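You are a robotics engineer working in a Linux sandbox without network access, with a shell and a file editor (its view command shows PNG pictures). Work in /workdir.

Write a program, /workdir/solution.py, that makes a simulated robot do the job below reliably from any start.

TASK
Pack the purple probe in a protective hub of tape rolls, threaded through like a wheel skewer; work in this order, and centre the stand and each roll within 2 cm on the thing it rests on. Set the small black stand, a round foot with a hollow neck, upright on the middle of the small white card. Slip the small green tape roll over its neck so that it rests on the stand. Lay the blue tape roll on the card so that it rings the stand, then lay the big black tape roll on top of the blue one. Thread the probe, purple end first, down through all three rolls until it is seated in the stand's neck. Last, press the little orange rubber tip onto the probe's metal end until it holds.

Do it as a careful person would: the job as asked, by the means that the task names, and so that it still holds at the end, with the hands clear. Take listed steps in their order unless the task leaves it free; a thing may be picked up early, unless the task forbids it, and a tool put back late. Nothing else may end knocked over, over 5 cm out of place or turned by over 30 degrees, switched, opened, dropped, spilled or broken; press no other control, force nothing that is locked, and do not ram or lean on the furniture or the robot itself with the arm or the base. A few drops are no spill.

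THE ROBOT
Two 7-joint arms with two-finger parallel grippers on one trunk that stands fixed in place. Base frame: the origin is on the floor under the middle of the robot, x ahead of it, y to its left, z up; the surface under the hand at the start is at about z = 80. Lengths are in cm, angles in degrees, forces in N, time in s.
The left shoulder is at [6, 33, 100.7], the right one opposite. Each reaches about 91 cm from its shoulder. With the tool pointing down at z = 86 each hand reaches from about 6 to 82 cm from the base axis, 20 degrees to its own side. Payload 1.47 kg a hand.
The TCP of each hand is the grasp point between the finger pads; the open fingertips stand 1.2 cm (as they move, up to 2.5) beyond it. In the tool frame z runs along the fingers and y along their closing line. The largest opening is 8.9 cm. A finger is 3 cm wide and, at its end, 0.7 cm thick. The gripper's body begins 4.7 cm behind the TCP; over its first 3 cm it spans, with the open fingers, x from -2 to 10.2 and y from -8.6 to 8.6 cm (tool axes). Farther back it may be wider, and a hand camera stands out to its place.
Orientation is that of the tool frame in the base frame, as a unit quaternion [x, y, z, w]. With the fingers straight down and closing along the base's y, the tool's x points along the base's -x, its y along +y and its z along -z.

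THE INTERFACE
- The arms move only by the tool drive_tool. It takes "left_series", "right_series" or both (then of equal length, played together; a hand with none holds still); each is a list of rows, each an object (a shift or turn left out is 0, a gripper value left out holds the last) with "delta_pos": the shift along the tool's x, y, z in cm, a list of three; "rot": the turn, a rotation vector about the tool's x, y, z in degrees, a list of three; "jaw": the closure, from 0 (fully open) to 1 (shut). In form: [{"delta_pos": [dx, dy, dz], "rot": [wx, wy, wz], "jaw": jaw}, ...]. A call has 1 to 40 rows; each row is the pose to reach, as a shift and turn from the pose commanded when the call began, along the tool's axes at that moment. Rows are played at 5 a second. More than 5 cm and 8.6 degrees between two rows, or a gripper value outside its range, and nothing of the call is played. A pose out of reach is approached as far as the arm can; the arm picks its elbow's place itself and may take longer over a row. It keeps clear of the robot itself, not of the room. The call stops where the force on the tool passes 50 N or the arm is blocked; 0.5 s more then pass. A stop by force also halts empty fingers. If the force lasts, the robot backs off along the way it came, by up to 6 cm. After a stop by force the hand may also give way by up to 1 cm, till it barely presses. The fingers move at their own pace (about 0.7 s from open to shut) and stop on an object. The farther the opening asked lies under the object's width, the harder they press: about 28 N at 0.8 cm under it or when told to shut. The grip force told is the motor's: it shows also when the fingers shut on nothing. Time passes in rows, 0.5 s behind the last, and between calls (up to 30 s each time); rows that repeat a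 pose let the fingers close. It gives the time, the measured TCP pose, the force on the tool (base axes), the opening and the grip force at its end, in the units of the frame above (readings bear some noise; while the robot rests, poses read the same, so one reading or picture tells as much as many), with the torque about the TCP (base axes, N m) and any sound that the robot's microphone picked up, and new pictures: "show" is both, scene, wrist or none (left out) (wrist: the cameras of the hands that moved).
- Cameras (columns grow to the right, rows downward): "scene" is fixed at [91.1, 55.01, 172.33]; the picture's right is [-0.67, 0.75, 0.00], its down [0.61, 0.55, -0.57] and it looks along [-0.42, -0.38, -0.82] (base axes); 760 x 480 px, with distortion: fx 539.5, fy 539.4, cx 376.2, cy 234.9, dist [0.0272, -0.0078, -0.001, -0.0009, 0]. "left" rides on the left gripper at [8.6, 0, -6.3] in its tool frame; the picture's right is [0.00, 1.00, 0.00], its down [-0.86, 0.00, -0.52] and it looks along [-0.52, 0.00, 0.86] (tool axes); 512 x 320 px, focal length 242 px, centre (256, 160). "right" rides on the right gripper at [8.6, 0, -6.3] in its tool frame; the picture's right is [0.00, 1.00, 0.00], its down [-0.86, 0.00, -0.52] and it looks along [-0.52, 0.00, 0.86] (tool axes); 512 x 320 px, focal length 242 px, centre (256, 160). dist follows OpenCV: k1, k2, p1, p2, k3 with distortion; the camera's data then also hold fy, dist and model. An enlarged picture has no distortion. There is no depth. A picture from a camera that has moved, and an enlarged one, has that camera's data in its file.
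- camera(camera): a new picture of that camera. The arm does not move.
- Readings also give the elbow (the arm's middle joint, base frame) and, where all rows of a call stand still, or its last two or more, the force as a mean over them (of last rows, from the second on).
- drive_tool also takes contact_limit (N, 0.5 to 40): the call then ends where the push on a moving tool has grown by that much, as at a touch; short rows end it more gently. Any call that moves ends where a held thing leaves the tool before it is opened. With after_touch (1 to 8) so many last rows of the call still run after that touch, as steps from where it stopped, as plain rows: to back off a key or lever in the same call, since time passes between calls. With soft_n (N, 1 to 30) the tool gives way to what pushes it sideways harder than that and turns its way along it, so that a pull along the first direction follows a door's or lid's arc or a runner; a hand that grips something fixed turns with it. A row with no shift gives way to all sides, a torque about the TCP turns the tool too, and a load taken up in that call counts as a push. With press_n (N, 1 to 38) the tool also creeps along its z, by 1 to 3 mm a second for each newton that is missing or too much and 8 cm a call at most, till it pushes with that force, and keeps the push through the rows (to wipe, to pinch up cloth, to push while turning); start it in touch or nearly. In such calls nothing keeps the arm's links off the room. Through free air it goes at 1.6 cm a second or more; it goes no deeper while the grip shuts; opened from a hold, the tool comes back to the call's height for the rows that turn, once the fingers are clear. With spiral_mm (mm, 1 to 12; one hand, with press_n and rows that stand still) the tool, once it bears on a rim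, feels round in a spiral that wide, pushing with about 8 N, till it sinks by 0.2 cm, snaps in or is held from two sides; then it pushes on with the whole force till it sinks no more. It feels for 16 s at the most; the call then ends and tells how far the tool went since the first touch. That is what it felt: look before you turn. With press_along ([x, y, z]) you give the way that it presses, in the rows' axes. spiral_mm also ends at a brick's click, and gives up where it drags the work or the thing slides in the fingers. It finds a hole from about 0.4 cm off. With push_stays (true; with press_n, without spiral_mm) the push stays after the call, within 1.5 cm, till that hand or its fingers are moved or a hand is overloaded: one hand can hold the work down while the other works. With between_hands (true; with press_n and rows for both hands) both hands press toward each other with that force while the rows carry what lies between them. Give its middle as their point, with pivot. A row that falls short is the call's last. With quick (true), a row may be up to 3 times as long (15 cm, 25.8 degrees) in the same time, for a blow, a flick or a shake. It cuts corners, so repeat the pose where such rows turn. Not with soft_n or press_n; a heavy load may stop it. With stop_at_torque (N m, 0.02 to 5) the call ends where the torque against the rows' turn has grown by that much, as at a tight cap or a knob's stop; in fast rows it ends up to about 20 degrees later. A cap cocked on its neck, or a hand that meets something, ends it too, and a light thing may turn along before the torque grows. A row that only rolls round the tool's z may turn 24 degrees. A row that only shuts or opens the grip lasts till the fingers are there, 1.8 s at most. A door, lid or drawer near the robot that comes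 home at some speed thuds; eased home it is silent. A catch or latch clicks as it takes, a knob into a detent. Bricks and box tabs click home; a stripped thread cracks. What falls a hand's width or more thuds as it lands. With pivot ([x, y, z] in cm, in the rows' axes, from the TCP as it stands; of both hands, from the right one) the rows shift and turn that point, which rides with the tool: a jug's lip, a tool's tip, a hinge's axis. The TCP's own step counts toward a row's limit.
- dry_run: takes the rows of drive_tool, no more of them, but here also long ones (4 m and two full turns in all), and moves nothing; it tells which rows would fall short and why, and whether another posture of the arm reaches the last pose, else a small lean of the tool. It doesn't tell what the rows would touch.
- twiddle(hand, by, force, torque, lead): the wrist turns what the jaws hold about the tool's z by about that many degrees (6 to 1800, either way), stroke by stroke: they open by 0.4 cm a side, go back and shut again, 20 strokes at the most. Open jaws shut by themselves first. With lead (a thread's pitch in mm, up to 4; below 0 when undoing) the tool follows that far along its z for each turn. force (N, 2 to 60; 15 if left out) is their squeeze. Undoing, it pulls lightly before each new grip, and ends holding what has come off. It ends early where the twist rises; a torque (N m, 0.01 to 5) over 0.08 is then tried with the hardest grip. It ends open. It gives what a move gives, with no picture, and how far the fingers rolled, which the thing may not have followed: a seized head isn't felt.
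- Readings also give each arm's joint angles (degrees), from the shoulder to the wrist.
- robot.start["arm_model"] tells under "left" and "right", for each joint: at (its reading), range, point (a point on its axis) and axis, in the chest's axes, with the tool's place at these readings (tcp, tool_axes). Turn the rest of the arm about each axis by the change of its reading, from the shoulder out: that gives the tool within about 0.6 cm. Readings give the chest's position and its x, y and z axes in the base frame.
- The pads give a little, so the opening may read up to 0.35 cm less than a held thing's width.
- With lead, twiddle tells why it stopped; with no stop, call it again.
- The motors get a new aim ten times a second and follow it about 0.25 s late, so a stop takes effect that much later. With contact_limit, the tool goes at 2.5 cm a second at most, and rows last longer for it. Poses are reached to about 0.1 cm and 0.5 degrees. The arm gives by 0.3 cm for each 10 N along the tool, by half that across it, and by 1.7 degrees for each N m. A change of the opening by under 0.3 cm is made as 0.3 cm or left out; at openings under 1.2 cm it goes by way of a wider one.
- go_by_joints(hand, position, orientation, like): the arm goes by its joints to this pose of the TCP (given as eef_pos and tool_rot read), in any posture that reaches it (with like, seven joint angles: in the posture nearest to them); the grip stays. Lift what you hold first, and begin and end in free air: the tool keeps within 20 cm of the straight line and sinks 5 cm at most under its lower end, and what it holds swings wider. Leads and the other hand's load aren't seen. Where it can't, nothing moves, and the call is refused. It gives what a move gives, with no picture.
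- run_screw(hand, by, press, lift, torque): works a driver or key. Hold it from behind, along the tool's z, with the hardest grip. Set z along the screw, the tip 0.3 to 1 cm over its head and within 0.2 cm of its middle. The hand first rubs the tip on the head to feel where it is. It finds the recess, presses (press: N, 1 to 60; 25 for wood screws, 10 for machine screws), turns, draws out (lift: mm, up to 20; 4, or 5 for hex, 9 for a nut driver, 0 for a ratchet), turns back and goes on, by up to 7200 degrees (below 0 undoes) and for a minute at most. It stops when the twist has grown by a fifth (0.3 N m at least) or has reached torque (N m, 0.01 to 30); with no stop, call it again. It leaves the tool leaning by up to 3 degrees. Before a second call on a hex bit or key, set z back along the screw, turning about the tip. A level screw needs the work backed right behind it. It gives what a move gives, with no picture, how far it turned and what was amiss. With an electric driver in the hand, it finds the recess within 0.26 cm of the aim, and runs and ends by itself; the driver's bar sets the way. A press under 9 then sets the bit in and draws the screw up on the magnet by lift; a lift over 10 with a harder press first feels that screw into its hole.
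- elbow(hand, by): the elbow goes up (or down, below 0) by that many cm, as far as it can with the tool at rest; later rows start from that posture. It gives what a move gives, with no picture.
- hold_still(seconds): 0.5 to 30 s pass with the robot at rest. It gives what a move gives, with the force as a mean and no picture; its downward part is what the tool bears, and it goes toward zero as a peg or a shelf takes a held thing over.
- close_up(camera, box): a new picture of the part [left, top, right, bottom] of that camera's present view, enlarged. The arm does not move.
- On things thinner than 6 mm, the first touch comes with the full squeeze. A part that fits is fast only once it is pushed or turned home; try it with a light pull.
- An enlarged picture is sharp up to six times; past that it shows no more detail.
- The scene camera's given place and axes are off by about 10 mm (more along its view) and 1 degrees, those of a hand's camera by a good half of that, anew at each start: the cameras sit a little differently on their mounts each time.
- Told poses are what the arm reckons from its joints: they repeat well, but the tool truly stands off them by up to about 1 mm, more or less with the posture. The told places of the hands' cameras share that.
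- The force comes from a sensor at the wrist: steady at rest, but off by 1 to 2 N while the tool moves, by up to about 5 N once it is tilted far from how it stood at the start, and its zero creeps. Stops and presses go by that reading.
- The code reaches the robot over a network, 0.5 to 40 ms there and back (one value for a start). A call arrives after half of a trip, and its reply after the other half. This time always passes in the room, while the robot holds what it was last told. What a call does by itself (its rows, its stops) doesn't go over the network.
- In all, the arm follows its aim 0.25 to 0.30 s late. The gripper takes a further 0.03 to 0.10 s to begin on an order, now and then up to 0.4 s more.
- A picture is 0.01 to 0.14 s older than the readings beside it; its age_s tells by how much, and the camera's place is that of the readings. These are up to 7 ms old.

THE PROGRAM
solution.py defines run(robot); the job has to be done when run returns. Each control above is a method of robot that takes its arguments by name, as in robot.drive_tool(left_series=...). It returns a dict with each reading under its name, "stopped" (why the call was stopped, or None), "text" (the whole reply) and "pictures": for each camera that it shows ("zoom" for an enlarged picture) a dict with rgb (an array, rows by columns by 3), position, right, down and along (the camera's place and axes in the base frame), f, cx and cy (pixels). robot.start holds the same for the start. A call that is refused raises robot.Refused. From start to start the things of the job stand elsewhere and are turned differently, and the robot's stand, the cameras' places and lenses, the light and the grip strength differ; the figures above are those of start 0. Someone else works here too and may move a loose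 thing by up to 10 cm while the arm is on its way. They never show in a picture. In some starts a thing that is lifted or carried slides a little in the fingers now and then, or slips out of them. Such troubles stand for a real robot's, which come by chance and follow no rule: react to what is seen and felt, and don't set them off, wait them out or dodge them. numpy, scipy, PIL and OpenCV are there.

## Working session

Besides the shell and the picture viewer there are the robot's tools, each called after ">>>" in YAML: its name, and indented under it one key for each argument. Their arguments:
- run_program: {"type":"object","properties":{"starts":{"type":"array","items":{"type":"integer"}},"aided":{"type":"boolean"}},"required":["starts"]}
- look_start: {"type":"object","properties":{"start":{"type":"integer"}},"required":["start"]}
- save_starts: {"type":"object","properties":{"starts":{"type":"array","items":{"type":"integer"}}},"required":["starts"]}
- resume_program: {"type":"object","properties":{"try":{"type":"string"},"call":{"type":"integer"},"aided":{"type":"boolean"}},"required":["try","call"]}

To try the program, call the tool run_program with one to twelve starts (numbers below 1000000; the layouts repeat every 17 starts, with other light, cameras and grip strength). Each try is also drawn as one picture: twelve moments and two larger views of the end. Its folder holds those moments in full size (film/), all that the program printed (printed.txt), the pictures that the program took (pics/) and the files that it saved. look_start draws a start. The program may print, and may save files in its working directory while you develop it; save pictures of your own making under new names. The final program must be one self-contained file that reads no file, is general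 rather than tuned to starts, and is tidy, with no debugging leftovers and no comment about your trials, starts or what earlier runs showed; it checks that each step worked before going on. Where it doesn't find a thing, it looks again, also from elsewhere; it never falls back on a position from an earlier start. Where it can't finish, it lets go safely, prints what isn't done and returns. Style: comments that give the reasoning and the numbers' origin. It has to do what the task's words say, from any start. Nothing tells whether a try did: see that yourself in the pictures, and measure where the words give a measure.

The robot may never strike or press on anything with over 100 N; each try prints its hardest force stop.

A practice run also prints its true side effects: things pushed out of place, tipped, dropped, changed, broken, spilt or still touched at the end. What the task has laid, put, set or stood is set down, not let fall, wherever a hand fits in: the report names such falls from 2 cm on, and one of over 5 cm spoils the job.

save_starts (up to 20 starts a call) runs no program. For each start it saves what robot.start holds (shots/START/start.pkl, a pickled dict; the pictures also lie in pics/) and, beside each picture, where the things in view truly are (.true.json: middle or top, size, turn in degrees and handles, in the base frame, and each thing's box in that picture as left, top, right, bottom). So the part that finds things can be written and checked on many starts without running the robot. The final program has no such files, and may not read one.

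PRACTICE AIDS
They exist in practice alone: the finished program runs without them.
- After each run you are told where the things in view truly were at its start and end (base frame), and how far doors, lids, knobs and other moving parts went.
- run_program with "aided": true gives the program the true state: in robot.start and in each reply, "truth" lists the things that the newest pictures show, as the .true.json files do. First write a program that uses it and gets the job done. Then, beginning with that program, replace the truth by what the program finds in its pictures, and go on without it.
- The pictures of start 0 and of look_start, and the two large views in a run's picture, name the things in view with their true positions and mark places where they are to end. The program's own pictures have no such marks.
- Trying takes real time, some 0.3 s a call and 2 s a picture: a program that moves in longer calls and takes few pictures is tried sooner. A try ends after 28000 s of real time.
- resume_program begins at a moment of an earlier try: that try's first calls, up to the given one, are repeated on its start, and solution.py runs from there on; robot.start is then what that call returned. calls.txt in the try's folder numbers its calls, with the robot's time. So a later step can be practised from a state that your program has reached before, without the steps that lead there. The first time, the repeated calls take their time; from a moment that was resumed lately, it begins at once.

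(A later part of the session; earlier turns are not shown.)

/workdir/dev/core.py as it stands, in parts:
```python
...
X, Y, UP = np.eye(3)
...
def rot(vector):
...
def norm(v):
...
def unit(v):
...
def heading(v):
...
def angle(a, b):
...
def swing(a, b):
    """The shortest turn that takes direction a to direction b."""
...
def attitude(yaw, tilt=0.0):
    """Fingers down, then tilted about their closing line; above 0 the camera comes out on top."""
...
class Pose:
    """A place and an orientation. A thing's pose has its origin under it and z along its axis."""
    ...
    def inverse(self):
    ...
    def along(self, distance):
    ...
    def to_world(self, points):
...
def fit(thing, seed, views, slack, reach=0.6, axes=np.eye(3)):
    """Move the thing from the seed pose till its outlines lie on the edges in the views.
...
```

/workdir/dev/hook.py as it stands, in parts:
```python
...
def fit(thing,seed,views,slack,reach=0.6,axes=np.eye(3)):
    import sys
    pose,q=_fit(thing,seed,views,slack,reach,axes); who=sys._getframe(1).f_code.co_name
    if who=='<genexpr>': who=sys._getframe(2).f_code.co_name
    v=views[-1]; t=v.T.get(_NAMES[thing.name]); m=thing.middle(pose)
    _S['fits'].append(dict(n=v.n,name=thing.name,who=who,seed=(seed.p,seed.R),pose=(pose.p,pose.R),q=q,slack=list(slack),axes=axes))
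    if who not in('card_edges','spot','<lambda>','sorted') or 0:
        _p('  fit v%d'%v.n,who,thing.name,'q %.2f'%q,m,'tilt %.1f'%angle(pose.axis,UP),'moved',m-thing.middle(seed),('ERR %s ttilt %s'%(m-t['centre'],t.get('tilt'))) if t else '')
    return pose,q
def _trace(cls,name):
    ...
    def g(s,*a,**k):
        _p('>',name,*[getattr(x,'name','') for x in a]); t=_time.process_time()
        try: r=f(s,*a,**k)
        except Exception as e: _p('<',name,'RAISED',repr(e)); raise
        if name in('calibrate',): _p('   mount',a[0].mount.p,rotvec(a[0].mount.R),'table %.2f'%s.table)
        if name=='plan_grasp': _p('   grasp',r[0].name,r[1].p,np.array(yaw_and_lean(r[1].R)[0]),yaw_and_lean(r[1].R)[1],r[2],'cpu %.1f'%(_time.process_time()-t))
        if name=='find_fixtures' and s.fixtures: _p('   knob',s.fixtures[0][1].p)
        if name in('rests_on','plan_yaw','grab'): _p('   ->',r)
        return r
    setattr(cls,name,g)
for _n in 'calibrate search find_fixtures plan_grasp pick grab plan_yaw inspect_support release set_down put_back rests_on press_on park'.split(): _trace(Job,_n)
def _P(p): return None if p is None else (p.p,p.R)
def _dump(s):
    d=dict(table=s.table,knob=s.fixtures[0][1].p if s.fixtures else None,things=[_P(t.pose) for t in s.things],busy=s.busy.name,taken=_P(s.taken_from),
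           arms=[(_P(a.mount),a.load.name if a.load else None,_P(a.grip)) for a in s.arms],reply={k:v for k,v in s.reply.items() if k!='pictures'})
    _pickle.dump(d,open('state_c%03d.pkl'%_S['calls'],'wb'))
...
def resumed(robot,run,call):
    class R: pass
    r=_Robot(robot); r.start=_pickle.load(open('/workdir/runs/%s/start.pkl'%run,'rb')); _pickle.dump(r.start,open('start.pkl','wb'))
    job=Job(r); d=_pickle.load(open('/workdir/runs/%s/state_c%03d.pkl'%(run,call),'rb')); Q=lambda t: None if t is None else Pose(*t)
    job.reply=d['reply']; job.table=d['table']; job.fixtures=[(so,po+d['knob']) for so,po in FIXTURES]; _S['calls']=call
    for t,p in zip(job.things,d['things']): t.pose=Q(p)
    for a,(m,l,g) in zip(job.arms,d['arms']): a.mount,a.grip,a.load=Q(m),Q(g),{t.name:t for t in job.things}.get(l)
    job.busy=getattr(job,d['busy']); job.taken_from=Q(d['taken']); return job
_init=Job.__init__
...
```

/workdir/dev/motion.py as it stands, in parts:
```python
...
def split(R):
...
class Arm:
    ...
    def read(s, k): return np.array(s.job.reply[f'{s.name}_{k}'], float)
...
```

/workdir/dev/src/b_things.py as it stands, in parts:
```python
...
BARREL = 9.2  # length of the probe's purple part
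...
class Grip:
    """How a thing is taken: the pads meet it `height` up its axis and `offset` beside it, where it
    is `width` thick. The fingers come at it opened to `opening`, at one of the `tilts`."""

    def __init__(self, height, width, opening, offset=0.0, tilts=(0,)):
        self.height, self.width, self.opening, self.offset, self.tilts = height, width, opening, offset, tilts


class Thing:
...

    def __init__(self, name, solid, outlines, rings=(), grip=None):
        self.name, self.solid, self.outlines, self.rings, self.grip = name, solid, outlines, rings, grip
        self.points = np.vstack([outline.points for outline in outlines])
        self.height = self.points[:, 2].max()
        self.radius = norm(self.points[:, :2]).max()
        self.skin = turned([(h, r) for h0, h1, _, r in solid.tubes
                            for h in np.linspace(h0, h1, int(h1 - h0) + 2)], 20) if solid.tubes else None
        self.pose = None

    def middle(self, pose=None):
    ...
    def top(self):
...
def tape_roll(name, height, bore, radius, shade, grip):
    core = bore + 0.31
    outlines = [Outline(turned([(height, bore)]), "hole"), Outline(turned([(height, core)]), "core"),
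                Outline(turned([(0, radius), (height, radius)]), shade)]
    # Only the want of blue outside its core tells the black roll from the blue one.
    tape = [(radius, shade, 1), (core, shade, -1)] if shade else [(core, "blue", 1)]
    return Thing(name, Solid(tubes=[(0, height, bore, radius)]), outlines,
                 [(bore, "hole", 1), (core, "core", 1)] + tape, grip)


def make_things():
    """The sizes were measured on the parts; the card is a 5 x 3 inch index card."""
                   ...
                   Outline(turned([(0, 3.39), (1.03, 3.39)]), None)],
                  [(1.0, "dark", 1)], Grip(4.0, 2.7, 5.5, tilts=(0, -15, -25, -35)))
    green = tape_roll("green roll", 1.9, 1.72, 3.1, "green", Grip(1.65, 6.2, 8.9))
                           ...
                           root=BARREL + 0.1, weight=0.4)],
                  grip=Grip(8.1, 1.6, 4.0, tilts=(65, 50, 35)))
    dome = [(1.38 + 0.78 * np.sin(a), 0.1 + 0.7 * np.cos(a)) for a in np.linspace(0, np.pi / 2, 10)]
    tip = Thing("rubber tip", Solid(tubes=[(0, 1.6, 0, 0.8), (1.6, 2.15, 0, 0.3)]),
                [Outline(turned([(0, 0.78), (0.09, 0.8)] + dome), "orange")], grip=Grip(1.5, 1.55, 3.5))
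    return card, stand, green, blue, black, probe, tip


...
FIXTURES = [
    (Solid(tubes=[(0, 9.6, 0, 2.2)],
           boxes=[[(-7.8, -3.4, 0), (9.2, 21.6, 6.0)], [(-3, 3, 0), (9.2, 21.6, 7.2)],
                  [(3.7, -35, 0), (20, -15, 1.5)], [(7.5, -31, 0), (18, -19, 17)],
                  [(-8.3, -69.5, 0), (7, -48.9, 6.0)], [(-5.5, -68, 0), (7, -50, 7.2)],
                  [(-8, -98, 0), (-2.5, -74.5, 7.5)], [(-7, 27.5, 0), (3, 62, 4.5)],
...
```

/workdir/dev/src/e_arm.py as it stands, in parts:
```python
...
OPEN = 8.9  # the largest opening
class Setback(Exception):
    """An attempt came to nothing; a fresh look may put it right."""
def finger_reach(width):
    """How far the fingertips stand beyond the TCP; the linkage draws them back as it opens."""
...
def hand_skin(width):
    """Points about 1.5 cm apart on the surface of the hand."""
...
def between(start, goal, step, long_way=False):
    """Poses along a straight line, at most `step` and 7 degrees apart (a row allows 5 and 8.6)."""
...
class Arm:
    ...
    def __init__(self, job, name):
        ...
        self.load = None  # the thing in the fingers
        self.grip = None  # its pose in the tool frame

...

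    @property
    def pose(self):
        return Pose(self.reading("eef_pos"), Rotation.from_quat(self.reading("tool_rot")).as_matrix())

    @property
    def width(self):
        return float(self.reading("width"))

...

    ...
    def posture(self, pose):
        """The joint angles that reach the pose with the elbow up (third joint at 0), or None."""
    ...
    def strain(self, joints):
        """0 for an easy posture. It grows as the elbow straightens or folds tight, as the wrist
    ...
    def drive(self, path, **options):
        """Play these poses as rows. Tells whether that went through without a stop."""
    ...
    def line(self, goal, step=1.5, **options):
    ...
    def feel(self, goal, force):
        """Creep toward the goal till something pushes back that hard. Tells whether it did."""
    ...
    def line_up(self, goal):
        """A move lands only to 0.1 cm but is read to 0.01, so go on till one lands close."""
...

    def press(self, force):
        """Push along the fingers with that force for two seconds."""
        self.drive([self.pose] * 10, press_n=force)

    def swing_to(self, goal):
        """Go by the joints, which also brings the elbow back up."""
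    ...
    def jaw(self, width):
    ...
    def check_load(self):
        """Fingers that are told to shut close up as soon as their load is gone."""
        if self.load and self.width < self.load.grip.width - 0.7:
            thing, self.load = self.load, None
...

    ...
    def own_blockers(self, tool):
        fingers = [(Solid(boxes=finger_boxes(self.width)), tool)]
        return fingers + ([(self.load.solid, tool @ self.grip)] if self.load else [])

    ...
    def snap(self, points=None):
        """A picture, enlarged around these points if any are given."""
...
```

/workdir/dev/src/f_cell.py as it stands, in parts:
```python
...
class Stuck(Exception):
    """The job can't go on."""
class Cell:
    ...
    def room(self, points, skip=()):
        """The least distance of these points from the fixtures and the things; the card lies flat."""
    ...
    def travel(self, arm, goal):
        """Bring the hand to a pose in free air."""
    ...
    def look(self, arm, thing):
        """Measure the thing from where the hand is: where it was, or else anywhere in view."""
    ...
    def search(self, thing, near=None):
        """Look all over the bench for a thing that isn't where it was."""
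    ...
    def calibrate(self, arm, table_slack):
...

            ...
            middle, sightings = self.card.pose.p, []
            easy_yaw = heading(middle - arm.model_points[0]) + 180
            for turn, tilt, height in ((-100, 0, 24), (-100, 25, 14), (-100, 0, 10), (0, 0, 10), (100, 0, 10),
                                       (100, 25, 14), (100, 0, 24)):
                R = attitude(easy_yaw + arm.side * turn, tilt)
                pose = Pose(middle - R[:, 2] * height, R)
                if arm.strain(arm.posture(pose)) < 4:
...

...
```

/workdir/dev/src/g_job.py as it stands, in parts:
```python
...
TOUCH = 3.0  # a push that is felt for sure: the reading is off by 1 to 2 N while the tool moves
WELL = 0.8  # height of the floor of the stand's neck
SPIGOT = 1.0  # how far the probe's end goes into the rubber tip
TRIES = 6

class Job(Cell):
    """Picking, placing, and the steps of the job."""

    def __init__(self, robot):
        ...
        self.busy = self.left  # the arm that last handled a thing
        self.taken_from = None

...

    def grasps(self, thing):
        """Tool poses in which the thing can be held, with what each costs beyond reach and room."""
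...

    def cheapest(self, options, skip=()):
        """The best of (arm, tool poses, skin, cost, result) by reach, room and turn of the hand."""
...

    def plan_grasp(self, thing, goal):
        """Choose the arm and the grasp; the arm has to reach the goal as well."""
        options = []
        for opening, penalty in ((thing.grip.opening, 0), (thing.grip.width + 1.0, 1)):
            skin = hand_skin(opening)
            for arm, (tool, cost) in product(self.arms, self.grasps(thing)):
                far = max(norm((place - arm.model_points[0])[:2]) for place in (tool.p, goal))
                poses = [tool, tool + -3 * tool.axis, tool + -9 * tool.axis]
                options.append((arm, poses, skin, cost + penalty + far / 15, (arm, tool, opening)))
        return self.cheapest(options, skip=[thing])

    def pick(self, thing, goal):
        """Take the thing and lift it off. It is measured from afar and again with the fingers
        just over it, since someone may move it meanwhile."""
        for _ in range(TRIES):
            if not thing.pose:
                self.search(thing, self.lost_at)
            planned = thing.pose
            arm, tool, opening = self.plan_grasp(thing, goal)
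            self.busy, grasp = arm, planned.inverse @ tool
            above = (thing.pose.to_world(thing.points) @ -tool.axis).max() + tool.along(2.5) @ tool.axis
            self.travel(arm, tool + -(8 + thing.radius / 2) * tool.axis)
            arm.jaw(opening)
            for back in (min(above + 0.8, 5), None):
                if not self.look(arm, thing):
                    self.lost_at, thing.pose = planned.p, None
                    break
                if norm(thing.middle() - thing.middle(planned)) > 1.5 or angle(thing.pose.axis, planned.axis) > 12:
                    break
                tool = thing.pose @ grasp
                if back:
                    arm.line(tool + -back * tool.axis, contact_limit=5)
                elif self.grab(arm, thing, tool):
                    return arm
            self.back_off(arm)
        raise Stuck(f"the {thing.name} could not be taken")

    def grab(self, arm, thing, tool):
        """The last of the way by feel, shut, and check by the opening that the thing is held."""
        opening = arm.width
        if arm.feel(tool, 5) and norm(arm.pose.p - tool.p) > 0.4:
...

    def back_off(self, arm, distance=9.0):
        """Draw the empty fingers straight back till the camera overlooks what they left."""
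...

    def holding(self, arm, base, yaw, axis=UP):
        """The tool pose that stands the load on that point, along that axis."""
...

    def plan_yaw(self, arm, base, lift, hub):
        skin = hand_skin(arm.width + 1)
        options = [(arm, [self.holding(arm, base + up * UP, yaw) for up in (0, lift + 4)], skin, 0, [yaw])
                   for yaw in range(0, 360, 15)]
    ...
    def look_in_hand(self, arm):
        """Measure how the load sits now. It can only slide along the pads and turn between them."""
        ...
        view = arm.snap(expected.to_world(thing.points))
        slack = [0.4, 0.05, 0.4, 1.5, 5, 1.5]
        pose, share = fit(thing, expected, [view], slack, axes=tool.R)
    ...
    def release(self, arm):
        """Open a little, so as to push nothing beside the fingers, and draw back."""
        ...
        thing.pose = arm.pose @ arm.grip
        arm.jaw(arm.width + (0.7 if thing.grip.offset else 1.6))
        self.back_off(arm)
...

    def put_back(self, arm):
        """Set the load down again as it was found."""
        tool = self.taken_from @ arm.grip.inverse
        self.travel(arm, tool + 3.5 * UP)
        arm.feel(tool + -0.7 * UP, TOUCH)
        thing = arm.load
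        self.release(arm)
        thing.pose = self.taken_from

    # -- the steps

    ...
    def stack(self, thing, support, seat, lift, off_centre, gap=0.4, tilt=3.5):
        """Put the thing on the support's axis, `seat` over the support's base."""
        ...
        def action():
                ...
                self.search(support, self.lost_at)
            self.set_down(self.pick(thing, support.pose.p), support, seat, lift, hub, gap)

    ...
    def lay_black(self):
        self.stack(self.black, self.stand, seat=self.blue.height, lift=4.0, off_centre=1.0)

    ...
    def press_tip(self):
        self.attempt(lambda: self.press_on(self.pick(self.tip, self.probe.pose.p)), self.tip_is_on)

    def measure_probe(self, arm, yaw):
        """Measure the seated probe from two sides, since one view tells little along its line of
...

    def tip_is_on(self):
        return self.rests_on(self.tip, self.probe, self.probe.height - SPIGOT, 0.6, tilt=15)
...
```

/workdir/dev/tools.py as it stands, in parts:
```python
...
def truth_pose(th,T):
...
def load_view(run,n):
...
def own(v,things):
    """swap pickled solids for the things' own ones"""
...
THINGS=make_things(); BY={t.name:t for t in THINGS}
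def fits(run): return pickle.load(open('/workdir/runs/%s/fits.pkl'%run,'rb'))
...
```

View /workdir/pics/a.png

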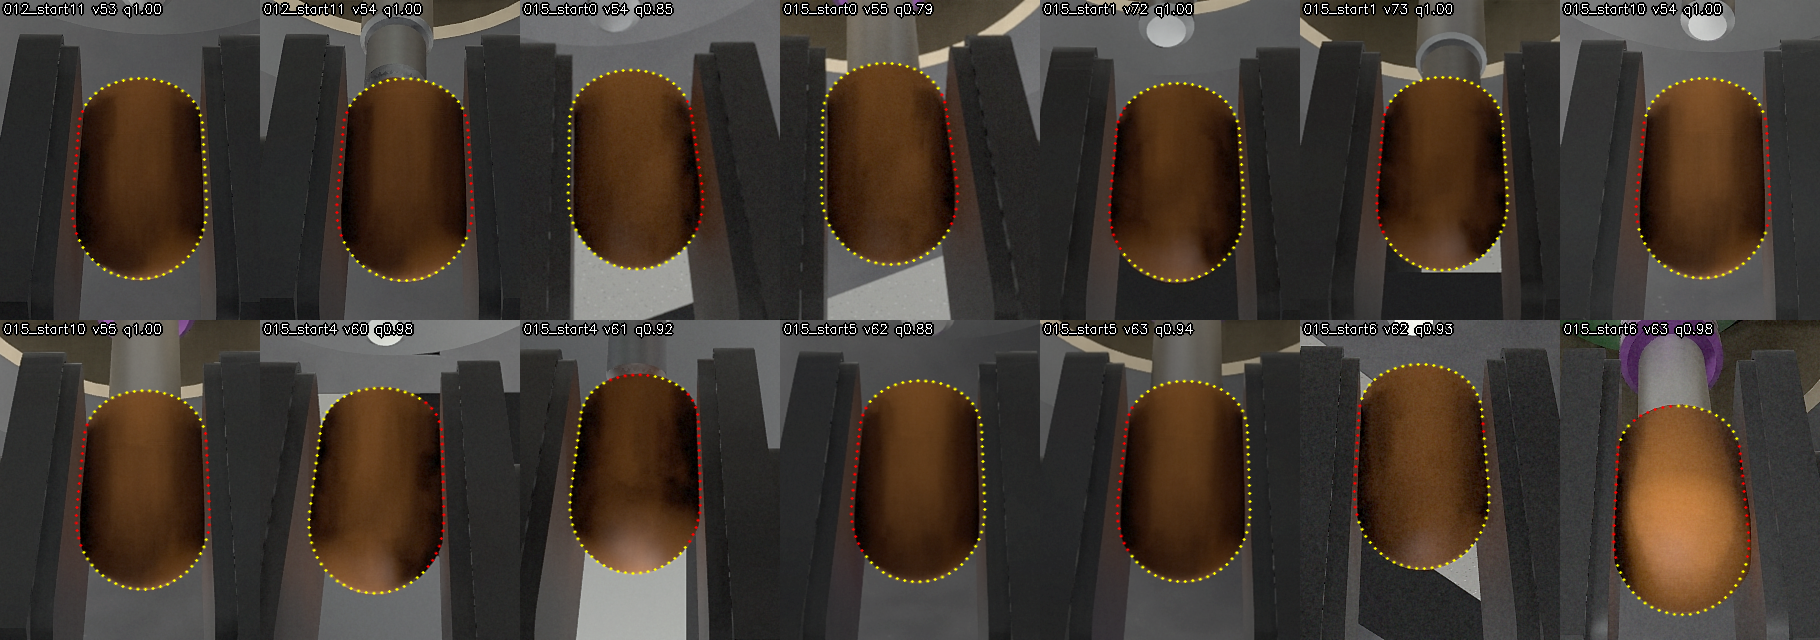

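```bash
cd /workdir; ls shots | tr '\n' ' '; ls shots/0 shots/0/pics; python3 - <<'EOF'
import json,glob,numpy as np
for s in range(17):
    T={}
    for f in glob.glob('/workdir/shots/%d/pics/*.true.json'%s):
        d=json.load(open(f)); 
        for t in (d if isinstance(d,list) else d.get('things',[])): T[t['name']]=t
    out=[]
    for n in ['test log card','probe stand','insulating tape','masking tape','duct tape','touch probe','rubber tip']:
        if n in T:
            c=np.array(T[n]['centre'][:2]); out.append('%s(%3.0f,%3.0f)%2.0f/%2.0f'%(n.split()[-1][:2] if n[0]!='d' else 'BL',*c,np.hypot(*(c-[6,33])),np.hypot(*(c-[6,-33]))))
        else: out.append('?')
    print('%2d'%s,' '.join(out))
EOF
```

```text
0 1 10 11 12 13 14 15 16 2 3 4 5 6 7 8 9 shots/0:
pics
start.pkl

shots/0/pics:
000_left.json
000_left.png
000_left.true.json
000_right.json
000_right.png
000_right.true.json
000_scene.json
000_scene.png
000_scene.true.json
 0 ca( 56,  8)56/64 st( 70, 10)68/77 ta( 50, 24)45/72 ta( 60, 52)57/101 BL( 46,-38)82/40 pr( 46,-10)58/46 ti( 63, -2)67/65
 1 ca( 48,-10)60/48 st( 57,  3)59/63 ta( 39,  9)41/53 ta( 51, 20)47/70 BL( 49,-54)97/48 pr( 41,-20)63/37 ti( 58,-12)69/56
 2 ca( 45, 10)45/58 st( 72, 26)67/89 ta( 62, 11)61/72 ta( 49, 28)44/75 BL( 46,-44)87/41 pr( 46,-10)58/46 ti( 63, -2)67/65
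 3 ca( 40, -4)50/45 st( 62,  7)62/69 ta( 39,  9)40/53 ta( 54, 36)48/84 BL( 44,-39)82/38 pr( 41,-15)59/39 ti( 58, -7)66/58
 4 ca( 47,  4)50/55 st( 63, 13)61/73 ta( 56, 28)50/79 ta( 50, 44)45/88 BL( 48,-19)67/45 pr( 41,-10)55/42 ti( 58, -2)63/61
 5 ca( 52,  3)54/58 st( 70, -1)72/71 ta( 62, 26)56/81 ta( 48, 18)44/66 BL( 48,-32)77/42 pr( 46,-20)66/42 ti( 63,-12)73/61
 6 ca( 44, -7)56/46 st( 66,  2)68/70 ta( 48, 12)47/62 ta( 51, 27)45/75 BL( 39,-47)86/36 pr( 41,-15)59/39 ti( 58, -7)66/58
 7 ca( 41, -3)50/47 st( 62,  7)62/69 ta( 46, 16)44/63 ta( 44, 36)38/79 BL( 50,-46)91/46 pr( 41,-20)63/37 ti( 58,-12)69/56
 8 ca( 56, 23)51/75 st( 75, -7)80/74 ta( 56, 12)54/68 ta( 51, 44)46/89 BL( 54,-44)91/49 pr( 51,-10)62/50 ti( 68, -2)71/69
 9 ca( 45, 10)45/58 st( 67,  3)68/71 ta( 54, 38)48/85 ta( 38, 48)36/88 BL( 50,-44)88/45 pr( 41,-15)59/39 ti( 58, -7)66/58
10 ca( 50,  7)51/59 st( 69, -4)73/69 ta( 61, 24)56/79 ta( 60, 40)55/91 BL( 45,-29)73/40 pr( 46,-10)58/46 ti( 63, -2)67/65
11 ca( 49, 13)48/63 st( 65, 11)63/74 ta( 52, 27)46/76 ta( 55, 42)49/89 BL( 43,-26)70/38 pr( 46,-15)62/43 ti( 63, -7)70/63
12 ca( 50, 13)48/63 st( 67,  3)68/71 ta( 65, 16)62/76 ta( 54, 50)51/96 BL( 54,-42)89/49 pr( 51,-15)66/48 ti( 68, -7)74/67
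13 ca( 53, -5)60/55 st( 72, -0)73/73 ta( 57, 11)56/68 ta( 58, 43)52/92 BL( 57,-39)88/51 pr( 46,-20)66/42 ti( 63,-12)73/61
14 ca( 47,  5)50/56 st( 70,  4)70/75 ta( 58, 17)54/72 ta( 54, 32)48/81 BL( 52,-37)84/46 pr( 46,-15)62/43 ti( 63, -7)70/63
15 ca( 51, 18)47/68 st( 76,  8)75/81 ta( 49,  3)52/56 ta( 58, 36)53/87 BL( 60,-45)95/55 pr( 51,-15)66/48 ti( 68, -7)74/67
16 ca( 54, 18)51/70 st( 75,  6)74/79 ta( 65, 42)59/96 ta( 69, 20)64/82 BL( 53,-45)91/48 pr( 51,-10)62/50 ti( 68, -2)71/69
```

```bash
cd /workdir/dev; cat > t_tip2.py <<'EOF'
from tools import *
np.set_printoptions(suppress=True,precision=2,linewidth=200,floatmode='fixed',sign=' ')
th=BY['rubber tip']; pr=BY['probe']
for run in sorted(glob.glob('/workdir/runs/015_*')):
    run=run.split('/')[-1]; F=fits(run)
    a=[f for f in F if f['name']=='rubber tip' and f['who']=='look_in_hand']; b=[f for f in F if f['who']=='measure_probe']
    if not a: continue
    f,g=a[0],b[0]; v=own(load_view(run,f['n']),THINGS); w=own(load_view(run,g['n']),THINGS)
    P,qp=fit(pr,Pose(*g['seed']),[w],[0.5,0.5,0.02,0.3,0.3,0.1])
    tp=np.array(v.T['touch probe']['centre'])+6.4*UP; tt=np.array(v.T['rubber tip']['centre'])-1.1*UP
    eP=(P.along(12.8)-tp)@v.tool.R; e2=(Pose(*g['pose']).along(12.8)-tp)@v.tool.R
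    s=''
    for slack in ([0.4,0.2,0.02,0.3,0.3,0.3],[0.4,0.2,0.4,1.5,5,1.5]):
        p,q=fit(th,Pose(*f['seed']),[v],slack,axes=v.tool.R); eT=(p.p-tt)@v.tool.R
        s+=' | q%.2f diff %s'%(q,eT-eP)
    print(run,'probe q%.2f'%qp,eP,'two',e2[:2],s)
st=pickle.load(open('/workdir/runs/015_start0/start.pkl','rb')); m=st['arm_model']['right']
print(np.array(m['point']),np.array(m['axis']),m['tcp'],m['range'])
EOF
python3 t_tip2.py
```

```text
015_start0 probe q0.93 [ 0.08  0.01  0.09] two [ 0.07  0.01]  | q0.98 diff [-0.10  0.05  0.01] | q1.00 diff [-0.13  0.06  0.06]
015_start1 probe q0.98 [ 0.04 -0.10  0.17] two [ 0.11 -0.11]  | q0.93 diff [ 0.00 -0.01 -0.08] | q0.93 diff [-0.01 -0.01 -0.06]
015_start10 probe q0.95 [ 0.11  0.10  0.07] two [ 0.13  0.09]  | q1.00 diff [-0.15 -0.04  0.14] | q1.00 diff [-0.05 -0.03  0.04]
015_start4 probe q0.96 [-0.10  0.13  0.01] two [-0.08  0.12]  | q0.76 diff [-0.28  0.01  0.19] | q0.98 diff [ 0.03  0.06 -0.02]
015_start5 probe q0.96 [-0.02 -0.08  0.09] two [ 0.05 -0.09]  | q1.00 diff [-0.02  0.05 -0.03] | q1.00 diff [-0.02  0.03  0.00]
015_start6 probe q0.97 [-0.31 -0.06  0.21] two [-0.24 -0.08]  | q0.96 diff [ 0.07  0.01 -0.02] | q0.93 diff [ 0.13  0.01 -0.07]
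[[  6.00 -33.00   0.00]
 [  6.00 -33.00   0.00]
 [  1.35 -37.27  28.61]
 [  5.39 -34.11  29.74]
 [ 32.32 -13.01  37.67]
 [ 32.32 -13.01  37.67]
 [ 38.29  -8.30  27.98]] [[ 0.00  0.00  1.00]
 [-0.68  0.74  0.00]
 [-0.16 -0.15  0.98]
 [-0.62  0.78  0.02]
 [ 0.78  0.62  0.01]
 [-0.62  0.79 -0.00]
 [ 0.00  0.00 -1.00]] [38.31, -8.29, 13.0] [[-175.0, 175.0], [-116.0, 118.0], [-175.0, 175.0], [-3.0, 181.0], [-175.0, 175.0], [-95.0, 178.0], [-175.0, 175.0]]
```

```bash
cd /workdir/dev; python3 - <<'EOF'
import re
def sub(f,a,b,n=1):
    s=open(f).read(); assert s.count(a)>=1,(f,a); open(f,'w').write(s.replace(a,b) if n==0 else s.replace(a,b,n))
B,E,F,G='src/b_things.py','src/e_arm.py','src/f_cell.py','src/g_job.py'
for f in (E,F,G,'hook.py'):
    s=open(f).read()
    s=re.sub(r'\b(arm|a)\.grip\b',r'\1.in_hand',s)
    if f==E: s=s.replace('self.grip = None  # its pose in the tool frame','self.grip = None  # how it was taken\n        self.in_hand = None  # its pose in the tool frame').replace('tool @ self.grip','tool @ self.in_hand').replace('self.load.grip.width - 0.7','0.6 * self.grip.width')
    open(f,'w').write(s)
sub(B,'''    """How a thing is taken: the pads meet it `height` up its axis and `offset` beside it, where it
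    is `width` thick. The fingers come at it opened to `opening`, at one of the `tilts`."""
''','''    """A way to take a thing: the pads meet it `height` up its axis and `offset` beside it, where it
    is `width` thick. The fingers come at it opened to `opening`, at one of the `tilts` from its axis."""
''')
sub(B,'rings=(), grip=None):\n        self.name, self.solid, self.outlines, self.rings, self.grip = name, solid, outlines, rings, grip','rings=(), grips=()):\n        self.name, self.solid, self.outlines, self.rings, self.grips = name, solid, outlines, rings, grips')
sub(B,'+ tape, grip)','+ tape, [grip])')
sub(B,'Grip(4.0, 2.7, 5.5, tilts=(0, -15, -25, -35))','[Grip(4.0, 2.7, 5.5, tilts=(0, -15, -25, -35))]')
sub(B,'grip=Grip(8.1, 1.6, 4.0, tilts=(65, 50, 35)))','grips=[Grip(8.1, 1.6, 4.0, tilts=(65, 57)), Grip(10.5, 1.0, 3.0, tilts=(65, 57))])')
sub(B,'"orange")], grip=Grip(1.5, 1.55, 3.5))','"orange")],\n                grips=[Grip(1.45, 1.55, 3.5, tilts=(0, -15, -25)), Grip(0.8, 1.55, 3.5, tilts=(65, 57))])')
sub(E,'''    @property
    def width(self):''','''    @property
    def carried(self):
        return self.pose @ self.in_hand

    @property
    def width(self):''')
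s=open(G).read().replace('(arm.pose @ arm.in_hand)','arm.carried').replace('= arm.pose @ arm.in_hand','= arm.carried'); open(G,'w').write(s)
sub(E,'''    def press(self, force):
        """Push along the fingers with that force for two seconds."""
        self.drive([self.pose] * 10, press_n=force)

''','')
sub(F,'''            easy_yaw = heading(middle - arm.model_points[0]) + 180
''','''            away = middle - arm.model_points[0]
            # Beyond 58 cm from the shoulder the hand leans in, which gains 0.6 cm a degree.
            lean = rot(unit(np.cross(away, UP)) * np.clip((norm(away[:2]) - 58) / 0.6, 0, 28))
''')
sub(F,'''                R = attitude(easy_yaw + arm.side * turn, tilt)
                pose = Pose(middle - R[:, 2] * height, R)''','''                R = lean @ attitude(heading(away) + 180 + arm.side * turn, tilt)
                pose = Pose(middle - R[:, 2] * height / lean[2, 2], R)''')
s=open(G).read()
a=s.index('    def grasps(self'); b=s.index('    def cheapest(')
s=s[:a]+'''    def grasps(self, thing, grip, opening):
        """Tool poses in which the thing can be held, with what each costs beyond reach and room.

        It is held in the middle of the pads, or as far toward their lowest corner as it takes to
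        keep the fingers 0.15 cm over the bench.
        """
        pose, reach = thing.pose, finger_reach(grip.width)
        spot = pose.along(grip.height)
        for yaw, tilt, side in product(np.arange(0, 360, 7.5), grip.tilts, {grip.offset, -grip.offset}):
            R = swing(UP, pose.axis) @ attitude(heading(pose.axis) + yaw, tilt)
            if angle(R[:, 2], -UP) < 70:
                corner = np.array([np.clip(-15 * R[2, 0], -1.5, 1.5), 0, 1.15])
                headroom = spot[2] - R[2, 1] * side - abs(R[2, 1]) * (opening / 2 + 0.7) - self.table - 0.15
                inset = max(1 + headroom / (R @ corner)[2], 0)
                if inset < 0.82:
                    yield Pose(spot - R @ ([0, side, reach - 1.15] + inset * corner), R), (
                        abs(tilt - grip.tilts[0]) / 60 + 4 * inset ** 2)

'''+s[b:]
a=s.index('    def plan_grasp(self'); b=s.index('    def back_off(')
s=s[:a]+'''    def plan_grasp(self, thing, goal):
        """Choose the arm and the grasp; the arm has to stand the thing on the goal as well."""
        options, far_strain = [], {}
        for rank, grip in enumerate(thing.grips):
            for opening, penalty in ((grip.opening, rank), (min(grip.width + 1.0, OPEN), rank + 1)):
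                skin = hand_skin(opening)
                for arm, (tool, cost) in product(self.arms, self.grasps(thing, grip, opening)):
                    in_hand = tool.inverse @ thing.pose
                    kind = arm, grip, round(in_hand.axis[0], 2), round(in_hand.p[1], 1)
                    if kind not in far_strain:
                        far_strain[kind] = min(arm.strain(arm.posture(holding(in_hand, goal, yaw)))
                                               for yaw in range(0, 360, 45))
                    poses = [tool, tool + -3 * tool.axis, tool + -9 * tool.axis]
                    cost += penalty + far_strain[kind] + norm(tool.p - arm.model_points[0]) / 40
                    options.append((arm, poses, skin, cost, (arm, tool, grip, opening)))
        return self.cheapest(options, skip=[thing])

    def pick(self, thing, goal):
        """Take the thing and lift it off. It is measured from afar and again with the fingers
        just over it, since someone may move it meanwhile."""
        for _ in range(TRIES):
            if not thing.pose:
                self.search(thing, self.lost_at)
            planned = thing.pose
            arm, tool, grip, opening = self.plan_grasp(thing, goal)
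            self.busy = arm
            above = (thing.pose.to_world(thing.points) @ -tool.axis).max() + tool.along(2.5) @ tool.axis
            self.travel(arm, tool + -(8 + thing.radius / 2) * tool.axis)
            arm.jaw(opening)
            for back in (min(above + 0.8, 5), None):
                if not self.look(arm, thing):
                    self.lost_at, thing.pose = planned.p, None
                    break
                if norm(thing.middle() - thing.middle(planned)) > 1.5 or angle(thing.pose.axis, planned.axis) > 12:
                    break
                moved = Pose(thing.pose.p, swing(planned.axis, thing.pose.axis) @ planned.R) @ planned.inverse
                if back:
                    arm.line(moved @ tool + -back * tool.axis, contact_limit=5)
                elif self.grab(arm, thing, grip, moved @ tool):
                    return arm
            self.back_off(arm)
        raise Stuck(f"the {thing.name} could not be taken")

    def grab(self, arm, thing, grip, tool):
        """The last of the way by feel, shut, and check by the opening that the thing is held."""
        opening = arm.width
        if arm.feel(tool, 5) and norm(arm.pose.p - tool.p) > 0.4:
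            return False
        arm.jaw(0)
        if abs(arm.width - grip.width) > 0.4:
            arm.jaw(opening)
            return False
        arm.load, arm.grip, arm.in_hand, self.taken_at = thing, grip, arm.pose.inverse @ thing.pose, arm.pose
        # Shutting has drawn the part between the pads to their middle, and square to them.
        spot, axis = arm.in_hand.along(grip.height), unit(arm.in_hand.axis * [1, 0, 1])
        spot[1] = np.sign(spot[1]) * grip.offset
        arm.in_hand = Pose(spot - grip.height * axis, swing(arm.in_hand.axis, axis) @ arm.in_hand.R)
        arm.drive(between(arm.pose, arm.pose + UP, 0.5) + between(arm.pose + UP, arm.pose + UP + -2 * tool.axis, 1))
        return True

'''+s[b:]
a=s.index('    def holding(self'); b=s.index('    def plan_yaw(')
s=s[:a]+s[b:]
s=s.replace('self.holding(arm,','holding(arm.in_hand,').replace('self.taken_from = None','self.taken_at = None  # where its tool was when it shut on that thing')
s=s.replace('''

class Job(Cell):''','''

def holding(in_hand, base, yaw):
    """The tool pose that stands a thing, which sits so in the hand, upright on that point."""
    R = attitude(yaw) @ swing(in_hand.axis, -UP)
    return Pose(base - R @ in_hand.p, R)


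class Job(Cell):''')
s=s.replace('slack = [0.4, 0.05, 0.4, 1.5, 5, 1.5]','slack = [0.4, 0.2, 0.4, 1.5, 5, 1.5]').replace('thing.grip.offset else','arm.grip.offset else')
a=s.index('    def put_back(self'); b=s.index('    # -- the steps')
s=s[:a]+'''    def put_back(self, arm):
        """Set the load down again where it was taken."""
        self.travel(arm, self.taken_at + 3.5 * UP)
        arm.feel(self.taken_at + -0.7 * UP, TOUCH)
        self.release(arm)

'''+s[b:]
s=s.replace('self.pick(thing, support.pose.p)','self.pick(thing, support.pose.along(seat + lift))').replace('self.pick(self.tip, self.probe.pose.p)','self.pick(self.tip, self.probe.top() + 2.5 * UP)')
s=s.replace('self.stack(self.black, self.stand, seat','self.stack(self.black, self.blue, seat')
a=s.index('    def measure_probe(self'); b=s.index('    def tip_is_on(')
s=s[:a]+'''    def sight_probe(self, arm, heights, slack):
        """Measure the seated probe, which stands upright on its flat foot, with its end at the one
        of these heights that suits the picture best."""
        probe = self.probe
        view = arm.snap(probe.pose.to_world(probe.points[probe.points[:, 2] > BARREL - 2]))
        seeds = [Pose([*probe.pose.p[:2], z - probe.height]) for z in heights]
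        found = [fit(probe, seed, [view], [slack, slack, 0.02, 0.3, 0.3, 0.1]) for seed in seeds]
        pose, share = max(found, key=lambda item: item[1])
        return pose if share > 0.5 else None

    def tip_holds(self, arm):
        """Try the tip with a light pull: if it holds, the probe comes up with it."""
        probe, pressed = self.probe, arm.pose
        probe.pose = self.sight_probe(arm, [probe.top()[2]], 0.3) or probe.pose
        arm.line(pressed + 0.5 * UP, step=0.25)
        lifted = self.sight_probe(arm, probe.top()[2] + np.array([0, arm.pose.p[2] - pressed.p[2]]), 0.06)
        arm.feel(pressed + -0.3 * UP, TOUCH)
        return bool(lifted) and lifted.p[2] > probe.pose.p[2] + 0.2

    def press_on(self, arm):
        """Line the held tip up over the probe's end, and push it home.

        Its mouth takes the end from 0.1 cm off. Both are measured from one place, so that the
        camera's errors cancel; where the tip lands on its rim, a picture of that contact tells
        what is left.
        """
        probe, end = self.probe, self.table + self.card.height + WELL + self.probe.height
        yaw = self.plan_yaw(arm, probe.top(), 2, self.things[:-1])
        for _ in range(2):
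            self.travel(arm, holding(arm.in_hand, probe.top() + 2.2 * UP, yaw))
            self.look_in_hand(arm)
        seen = self.sight_probe(arm, [end], 0.5)
        if not seen:
            raise Setback("the probe's end is not to be made out")
        probe.pose = seen
        for force in (11, 11, 11, 13, 13, 13):
            arm.line_up(holding(arm.in_hand, probe.top() + 0.5 * UP, yaw))
            arm.line(arm.pose + -3.5 * UP, step=0.15, contact_limit=force)
            self.look_in_hand(arm)
            if arm.carried.p[2] > probe.top()[2] - SPIGOT / 2:
                probe.pose = self.sight_probe(arm, [arm.carried.p[2]], 0.3) or probe.pose
            else:
                arm.line(arm.pose + -2 * UP, step=0.15, contact_limit=force + 5)
                if self.tip_holds(arm):
                    self.release(arm)
                    return
            arm.line(arm.pose + (probe.top()[2] + 0.5 - arm.carried.p[2]) * UP)
        raise Setback("the rubber tip does not go onto the probe")

'''+s[b:]
open(G,'w').write(s)
sub('hook.py',"taken=_P(s.taken_from)","taken=_P(s.taken_at)")
sub('hook.py',"job.taken_from=","job.taken_at=")
sub('hook.py',"a.load.name if a.load else None,_P(a.in_hand))","a.load.name if a.load else None,_P(a.in_hand),a.load.grips.index(a.grip) if a.load else 0)")
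sub('hook.py',"for a,(m,l,g) in zip(job.arms,d['arms']): a.mount,a.in_hand,a.load=Q(m),Q(g),{t.name:t for t in job.things}.get(l)","for a,(m,l,g,k) in zip(job.arms,d['arms']): a.mount,a.in_hand,a.load=Q(m),Q(g),{t.name:t for t in job.things}.get(l); a.grip=a.load.grips[k] if a.load else None")
sub('hook.py',"r[2],'cpu","r[2].height,r[3],'cpu")
sub('hook.py',"if who=='<genexpr>'","if who in('<genexpr>','<listcomp>')")
sub('hook.py',"'plan_yaw','grab')","'plan_yaw','grab','tip_holds')")
sub('hook.py',"press_on park'","press_on tip_holds park'")
EOF
python3 build.py hook.py; grep -n "\.grip\b" src/* | cut -c1-150; cat > t_plan.py <<'EOF'
from tools import *
import time
np.set_printoptions(suppress=True,precision=1,linewidth=200)
class R: pass
for s in range(17):
    r=R(); r.start=pickle.load(open('/workdir/shots/%d/start.pkl'%s,'rb')); j=Job(r); T={}
    for f in glob.glob('/workdir/shots/%d/pics/*.true.json'%s):
        d=json.load(open(f))
        for t in (d if isinstance(d,list) else d.get('things',[])): T[t['name']]=t
    for t in j.things: t.pose=truth_pose(t,T)
    k=[t for n,t in T.items() if 'stop' in n or 'knob' in n]
    kp=np.array([j.tip.pose.p[0]+11.3,j.tip.pose.p[1]+36.9,80]); j.fixtures=[(a,p+kp) for a,p in FIXTURES]
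    out=[]; c=j.card.pose.p; t0=time.time()
    for t,seat,lift in zip(j.things[1:],(0.1,1.4,0.1,2.6,0.9,12.7),(3,5.2,6.5,4,7.5,3.5)):
        try:
            arm,tool,grip,op=j.plan_grasp(t,c+(seat+lift)*UP); ih=tool.inverse@t.pose
            st=min(arm.strain(arm.posture(holding(ih,c+(seat+lift)*UP,y))) for y in range(0,360,15))
            out.append('%s %s g%d o%.1f t%3.0f r%2.0f s%.1f/%.1f'%(t.name[:3],arm.name[0],t.grips.index(grip),op,angle(ih.axis,-UP),np.degrees(np.arcsin(abs(tool.R[2,1]))),arm.strain(arm.posture(tool)),st))
        except Setback as e: out.append(t.name+' NONE')
        t.pose=Pose(c+seat*UP)
    print('%2d'%s,'|'.join(out),'%.0fs'%(time.time()-t0))
EOF
python3 t_plan.py
```

```text
src/e_arm.py:64:        self.grip = None  # how it was taken
src/e_arm.py:184:        if self.load and self.width < 0.6 * self.grip.width:
src/g_job.py:112:        arm.load, arm.grip, arm.in_hand, self.taken_at = thing, grip, arm.pose.inverse @ thing.pose, arm.pose
src/g_job.py:191:        arm.jaw(arm.width + (0.7 if arm.grip.offset else 1.6))
 0 sta l g0 o5.5 t 15 r 0 s0.0/0.0|gre l g0 o8.9 t  0 r 0 s0.0/0.0|blu l g0 o4.0 t  0 r 0 s0.0/0.0|bla r g0 o4.2 t  0 r 0 s0.0/0.0|pro l g0 o4.0 t 65 r 0 s0.0/0.0|rub r g0 o3.5 t  0 r 0 s0.0/0.0 9s
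 1 sta l g0 o5.5 t  0 r 0 s0.0/0.0|gre l g0 o8.9 t  0 r 0 s0.0/0.0|blu l g0 o4.0 t  0 r 0 s0.0/0.0|bla r g0 o4.2 t  0 r 0 s0.0/0.0|pro l g0 o4.0 t 65 r 0 s0.0/0.0|rub r g0 o3.5 t  0 r 0 s0.0/0.0 9s
 2 sta l g0 o5.5 t  0 r 0 s0.0/0.0|gre l g0 o8.9 t  0 r 0 s0.0/0.0|blu l g0 o4.0 t  0 r 0 s0.0/0.0|bla r g0 o4.2 t  0 r 0 s0.0/0.0|pro l g0 o4.0 t 65 r 0 s0.0/0.1|rub r g0 o3.5 t  0 r 0 s0.0/0.0 9s
 3 sta l g0 o5.5 t  0 r 0 s0.1/0.0|gre l g0 o8.9 t  0 r 0 s0.0/0.0|blu l g0 o4.0 t  0 r 0 s0.0/0.0|bla r g0 o4.2 t  0 r 0 s0.1/0.0|pro l g1 o3.0 t 57 r 8 s0.0/0.0|rub r g0 o3.5 t  0 r 0 s0.0/0.0 9s
 4 sta l g0 o5.5 t 15 r 0 s0.0/0.0|gre l g0 o8.9 t  0 r 0 s0.0/0.0|blu l g0 o4.0 t  0 r 0 s0.0/0.0|bla r g0 o4.2 t  0 r 0 s0.0/0.0|pro l g0 o4.0 t 65 r 0 s0.0/0.0|rub r g0 o3.5 t  0 r 0 s0.0/0.0 10s
 5 sta r g0 o5.5 t 15 r 0 s0.0/0.0|gre l g0 o8.9 t  0 r 0 s1.8/0.0|blu l g0 o4.0 t  0 r 0 s0.0/0.0|bla r g0 o4.2 t  0 r 0 s0.0/0.0|pro l g0 o4.0 t 65 r 0 s0.0/0.0|rub r g0 o3.5 t  0 r 0 s0.0/0.0 10s
 6 sta l g0 o5.5 t 15 r 0 s0.0/0.0|gre l g0 o8.9 t  0 r 0 s0.0/0.0|blu l g0 o4.0 t  0 r 0 s0.0/0.0|bla r g0 o4.2 t  0 r 0 s0.0/0.0|pro l g1 o3.0 t 65 r 0 s0.0/0.0|rub r g0 o3.5 t  0 r 0 s0.0/0.0 10s
 7 sta l g0 o5.5 t  0 r 0 s0.1/0.0|gre l g0 o8.9 t  0 r 0 s0.0/0.0|blu l g0 o4.0 t  0 r 0 s0.0/0.0|bla r g0 o4.2 t  0 r 0 s0.0/0.0|pro l g0 o4.0 t 65 r 0 s0.0/0.0|rub r g0 o3.5 t  0 r 0 s0.0/0.0 10s
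 8 sta r g0 o5.5 t 25 r 0 s0.0/0.0|gre l g0 o8.9 t  0 r 0 s0.0/0.0|blu l g0 o4.0 t  0 r 0 s0.0/0.0|bla r g0 o4.2 t  0 r 0 s0.0/2.1|pro l g0 o4.0 t 65 r 0 s0.0/0.0|rub l g0 o3.5 t 15 r 0 s0.0/0.0 13s
 9 sta l g0 o5.5 t 25 r 0 s0.0/0.0|gre l g0 o8.9 t  0 r 0 s0.2/0.0|blu l g0 o4.0 t  0 r 0 s0.0/0.0|bla r g0 o4.2 t  0 r 0 s0.0/0.0|pro l g0 o4.0 t 65 r 0 s0.0/0.1|rub r g0 o3.5 t  0 r 0 s0.0/0.0 10s
10 sta r g0 o5.5 t 15 r 0 s0.0/0.0|gre l g0 o8.9 t  0 r 0 s0.0/0.0|blu l g0 o4.0 t  0 r 0 s0.0/0.0|bla r g0 o4.2 t  0 r 0 s0.1/0.0|pro l g0 o4.0 t 65 r 0 s0.0/0.0|rub l g0 o3.5 t  0 r 0 s0.0/0.0 10s
11 sta l g0 o5.5 t  0 r 0 s0.0/0.0|gre l g0 o8.9 t  0 r 0 s0.0/0.0|blu l g0 o4.0 t  0 r 0 s0.0/0.0|bla r g0 o4.2 t  0 r 0 s0.0/0.0|pro l g0 o4.0 t 65 r 0 s0.0/0.0|rub r g0 o3.5 t  0 r 0 s0.0/0.0 9s
12 sta l g0 o5.5 t  0 r 0 s0.0/0.0|gre l g0 o8.9 t  0 r 0 s0.0/0.0|blu l g0 o4.0 t  0 r 0 s0.0/0.0|bla r g0 o4.2 t  0 r 0 s0.0/0.0|pro l g0 o4.0 t 65 r 0 s0.0/0.0|rub r g0 o3.5 t  0 r 0 s0.0/0.0 9s
13 sta r g0 o5.5 t 25 r 0 s0.0/0.0|gre l g0 o8.9 t  0 r 0 s0.0/0.0|blu l g0 o4.0 t  0 r 0 s0.0/0.0|bla r g0 o4.2 t  0 r 0 s0.0/0.0|pro l g0 o4.0 t 65 r 0 s0.0/0.0|rub r g0 o3.5 t  0 r 0 s0.0/0.0 9s
14 sta l g0 o5.5 t 15 r 0 s0.1/0.0|gre l g0 o8.9 t  0 r 0 s0.0/0.0|blu l g0 o4.0 t  0 r 0 s0.0/0.0|bla r g0 o4.2 t  0 r 0 s0.0/0.0|pro l g0 o4.0 t 65 r 0 s0.0/0.0|rub r g0 o3.5 t  0 r 0 s0.0/0.0 9s
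15 sta l g0 o5.5 t 25 r 0 s0.0/0.0|gre l g0 o8.9 t  0 r 0 s0.0/0.0|blu l g0 o4.0 t  0 r 0 s0.0/0.0|bla r g0 o4.2 t  0 r 0 s0.0/0.0|pro l g0 o4.0 t 65 r 0 s0.0/0.0|rub r g0 o3.5 t 15 r 0 s0.0/0.0 10s
16 sta l g0 o5.5 t 15 r 0 s0.0/0.0|gre l g0 o8.9 t  0 r 0 s0.4/0.0|blu l g0 o4.0 t  0 r 0 s0.0/0.0|bla r g0 o4.2 t  0 r 0 s0.0/0.0|pro l g0 o4.0 t 65 r 0 s0.0/0.0|rub r g0 o3.5 t 15 r 0 s0.0/0.0 10s
```

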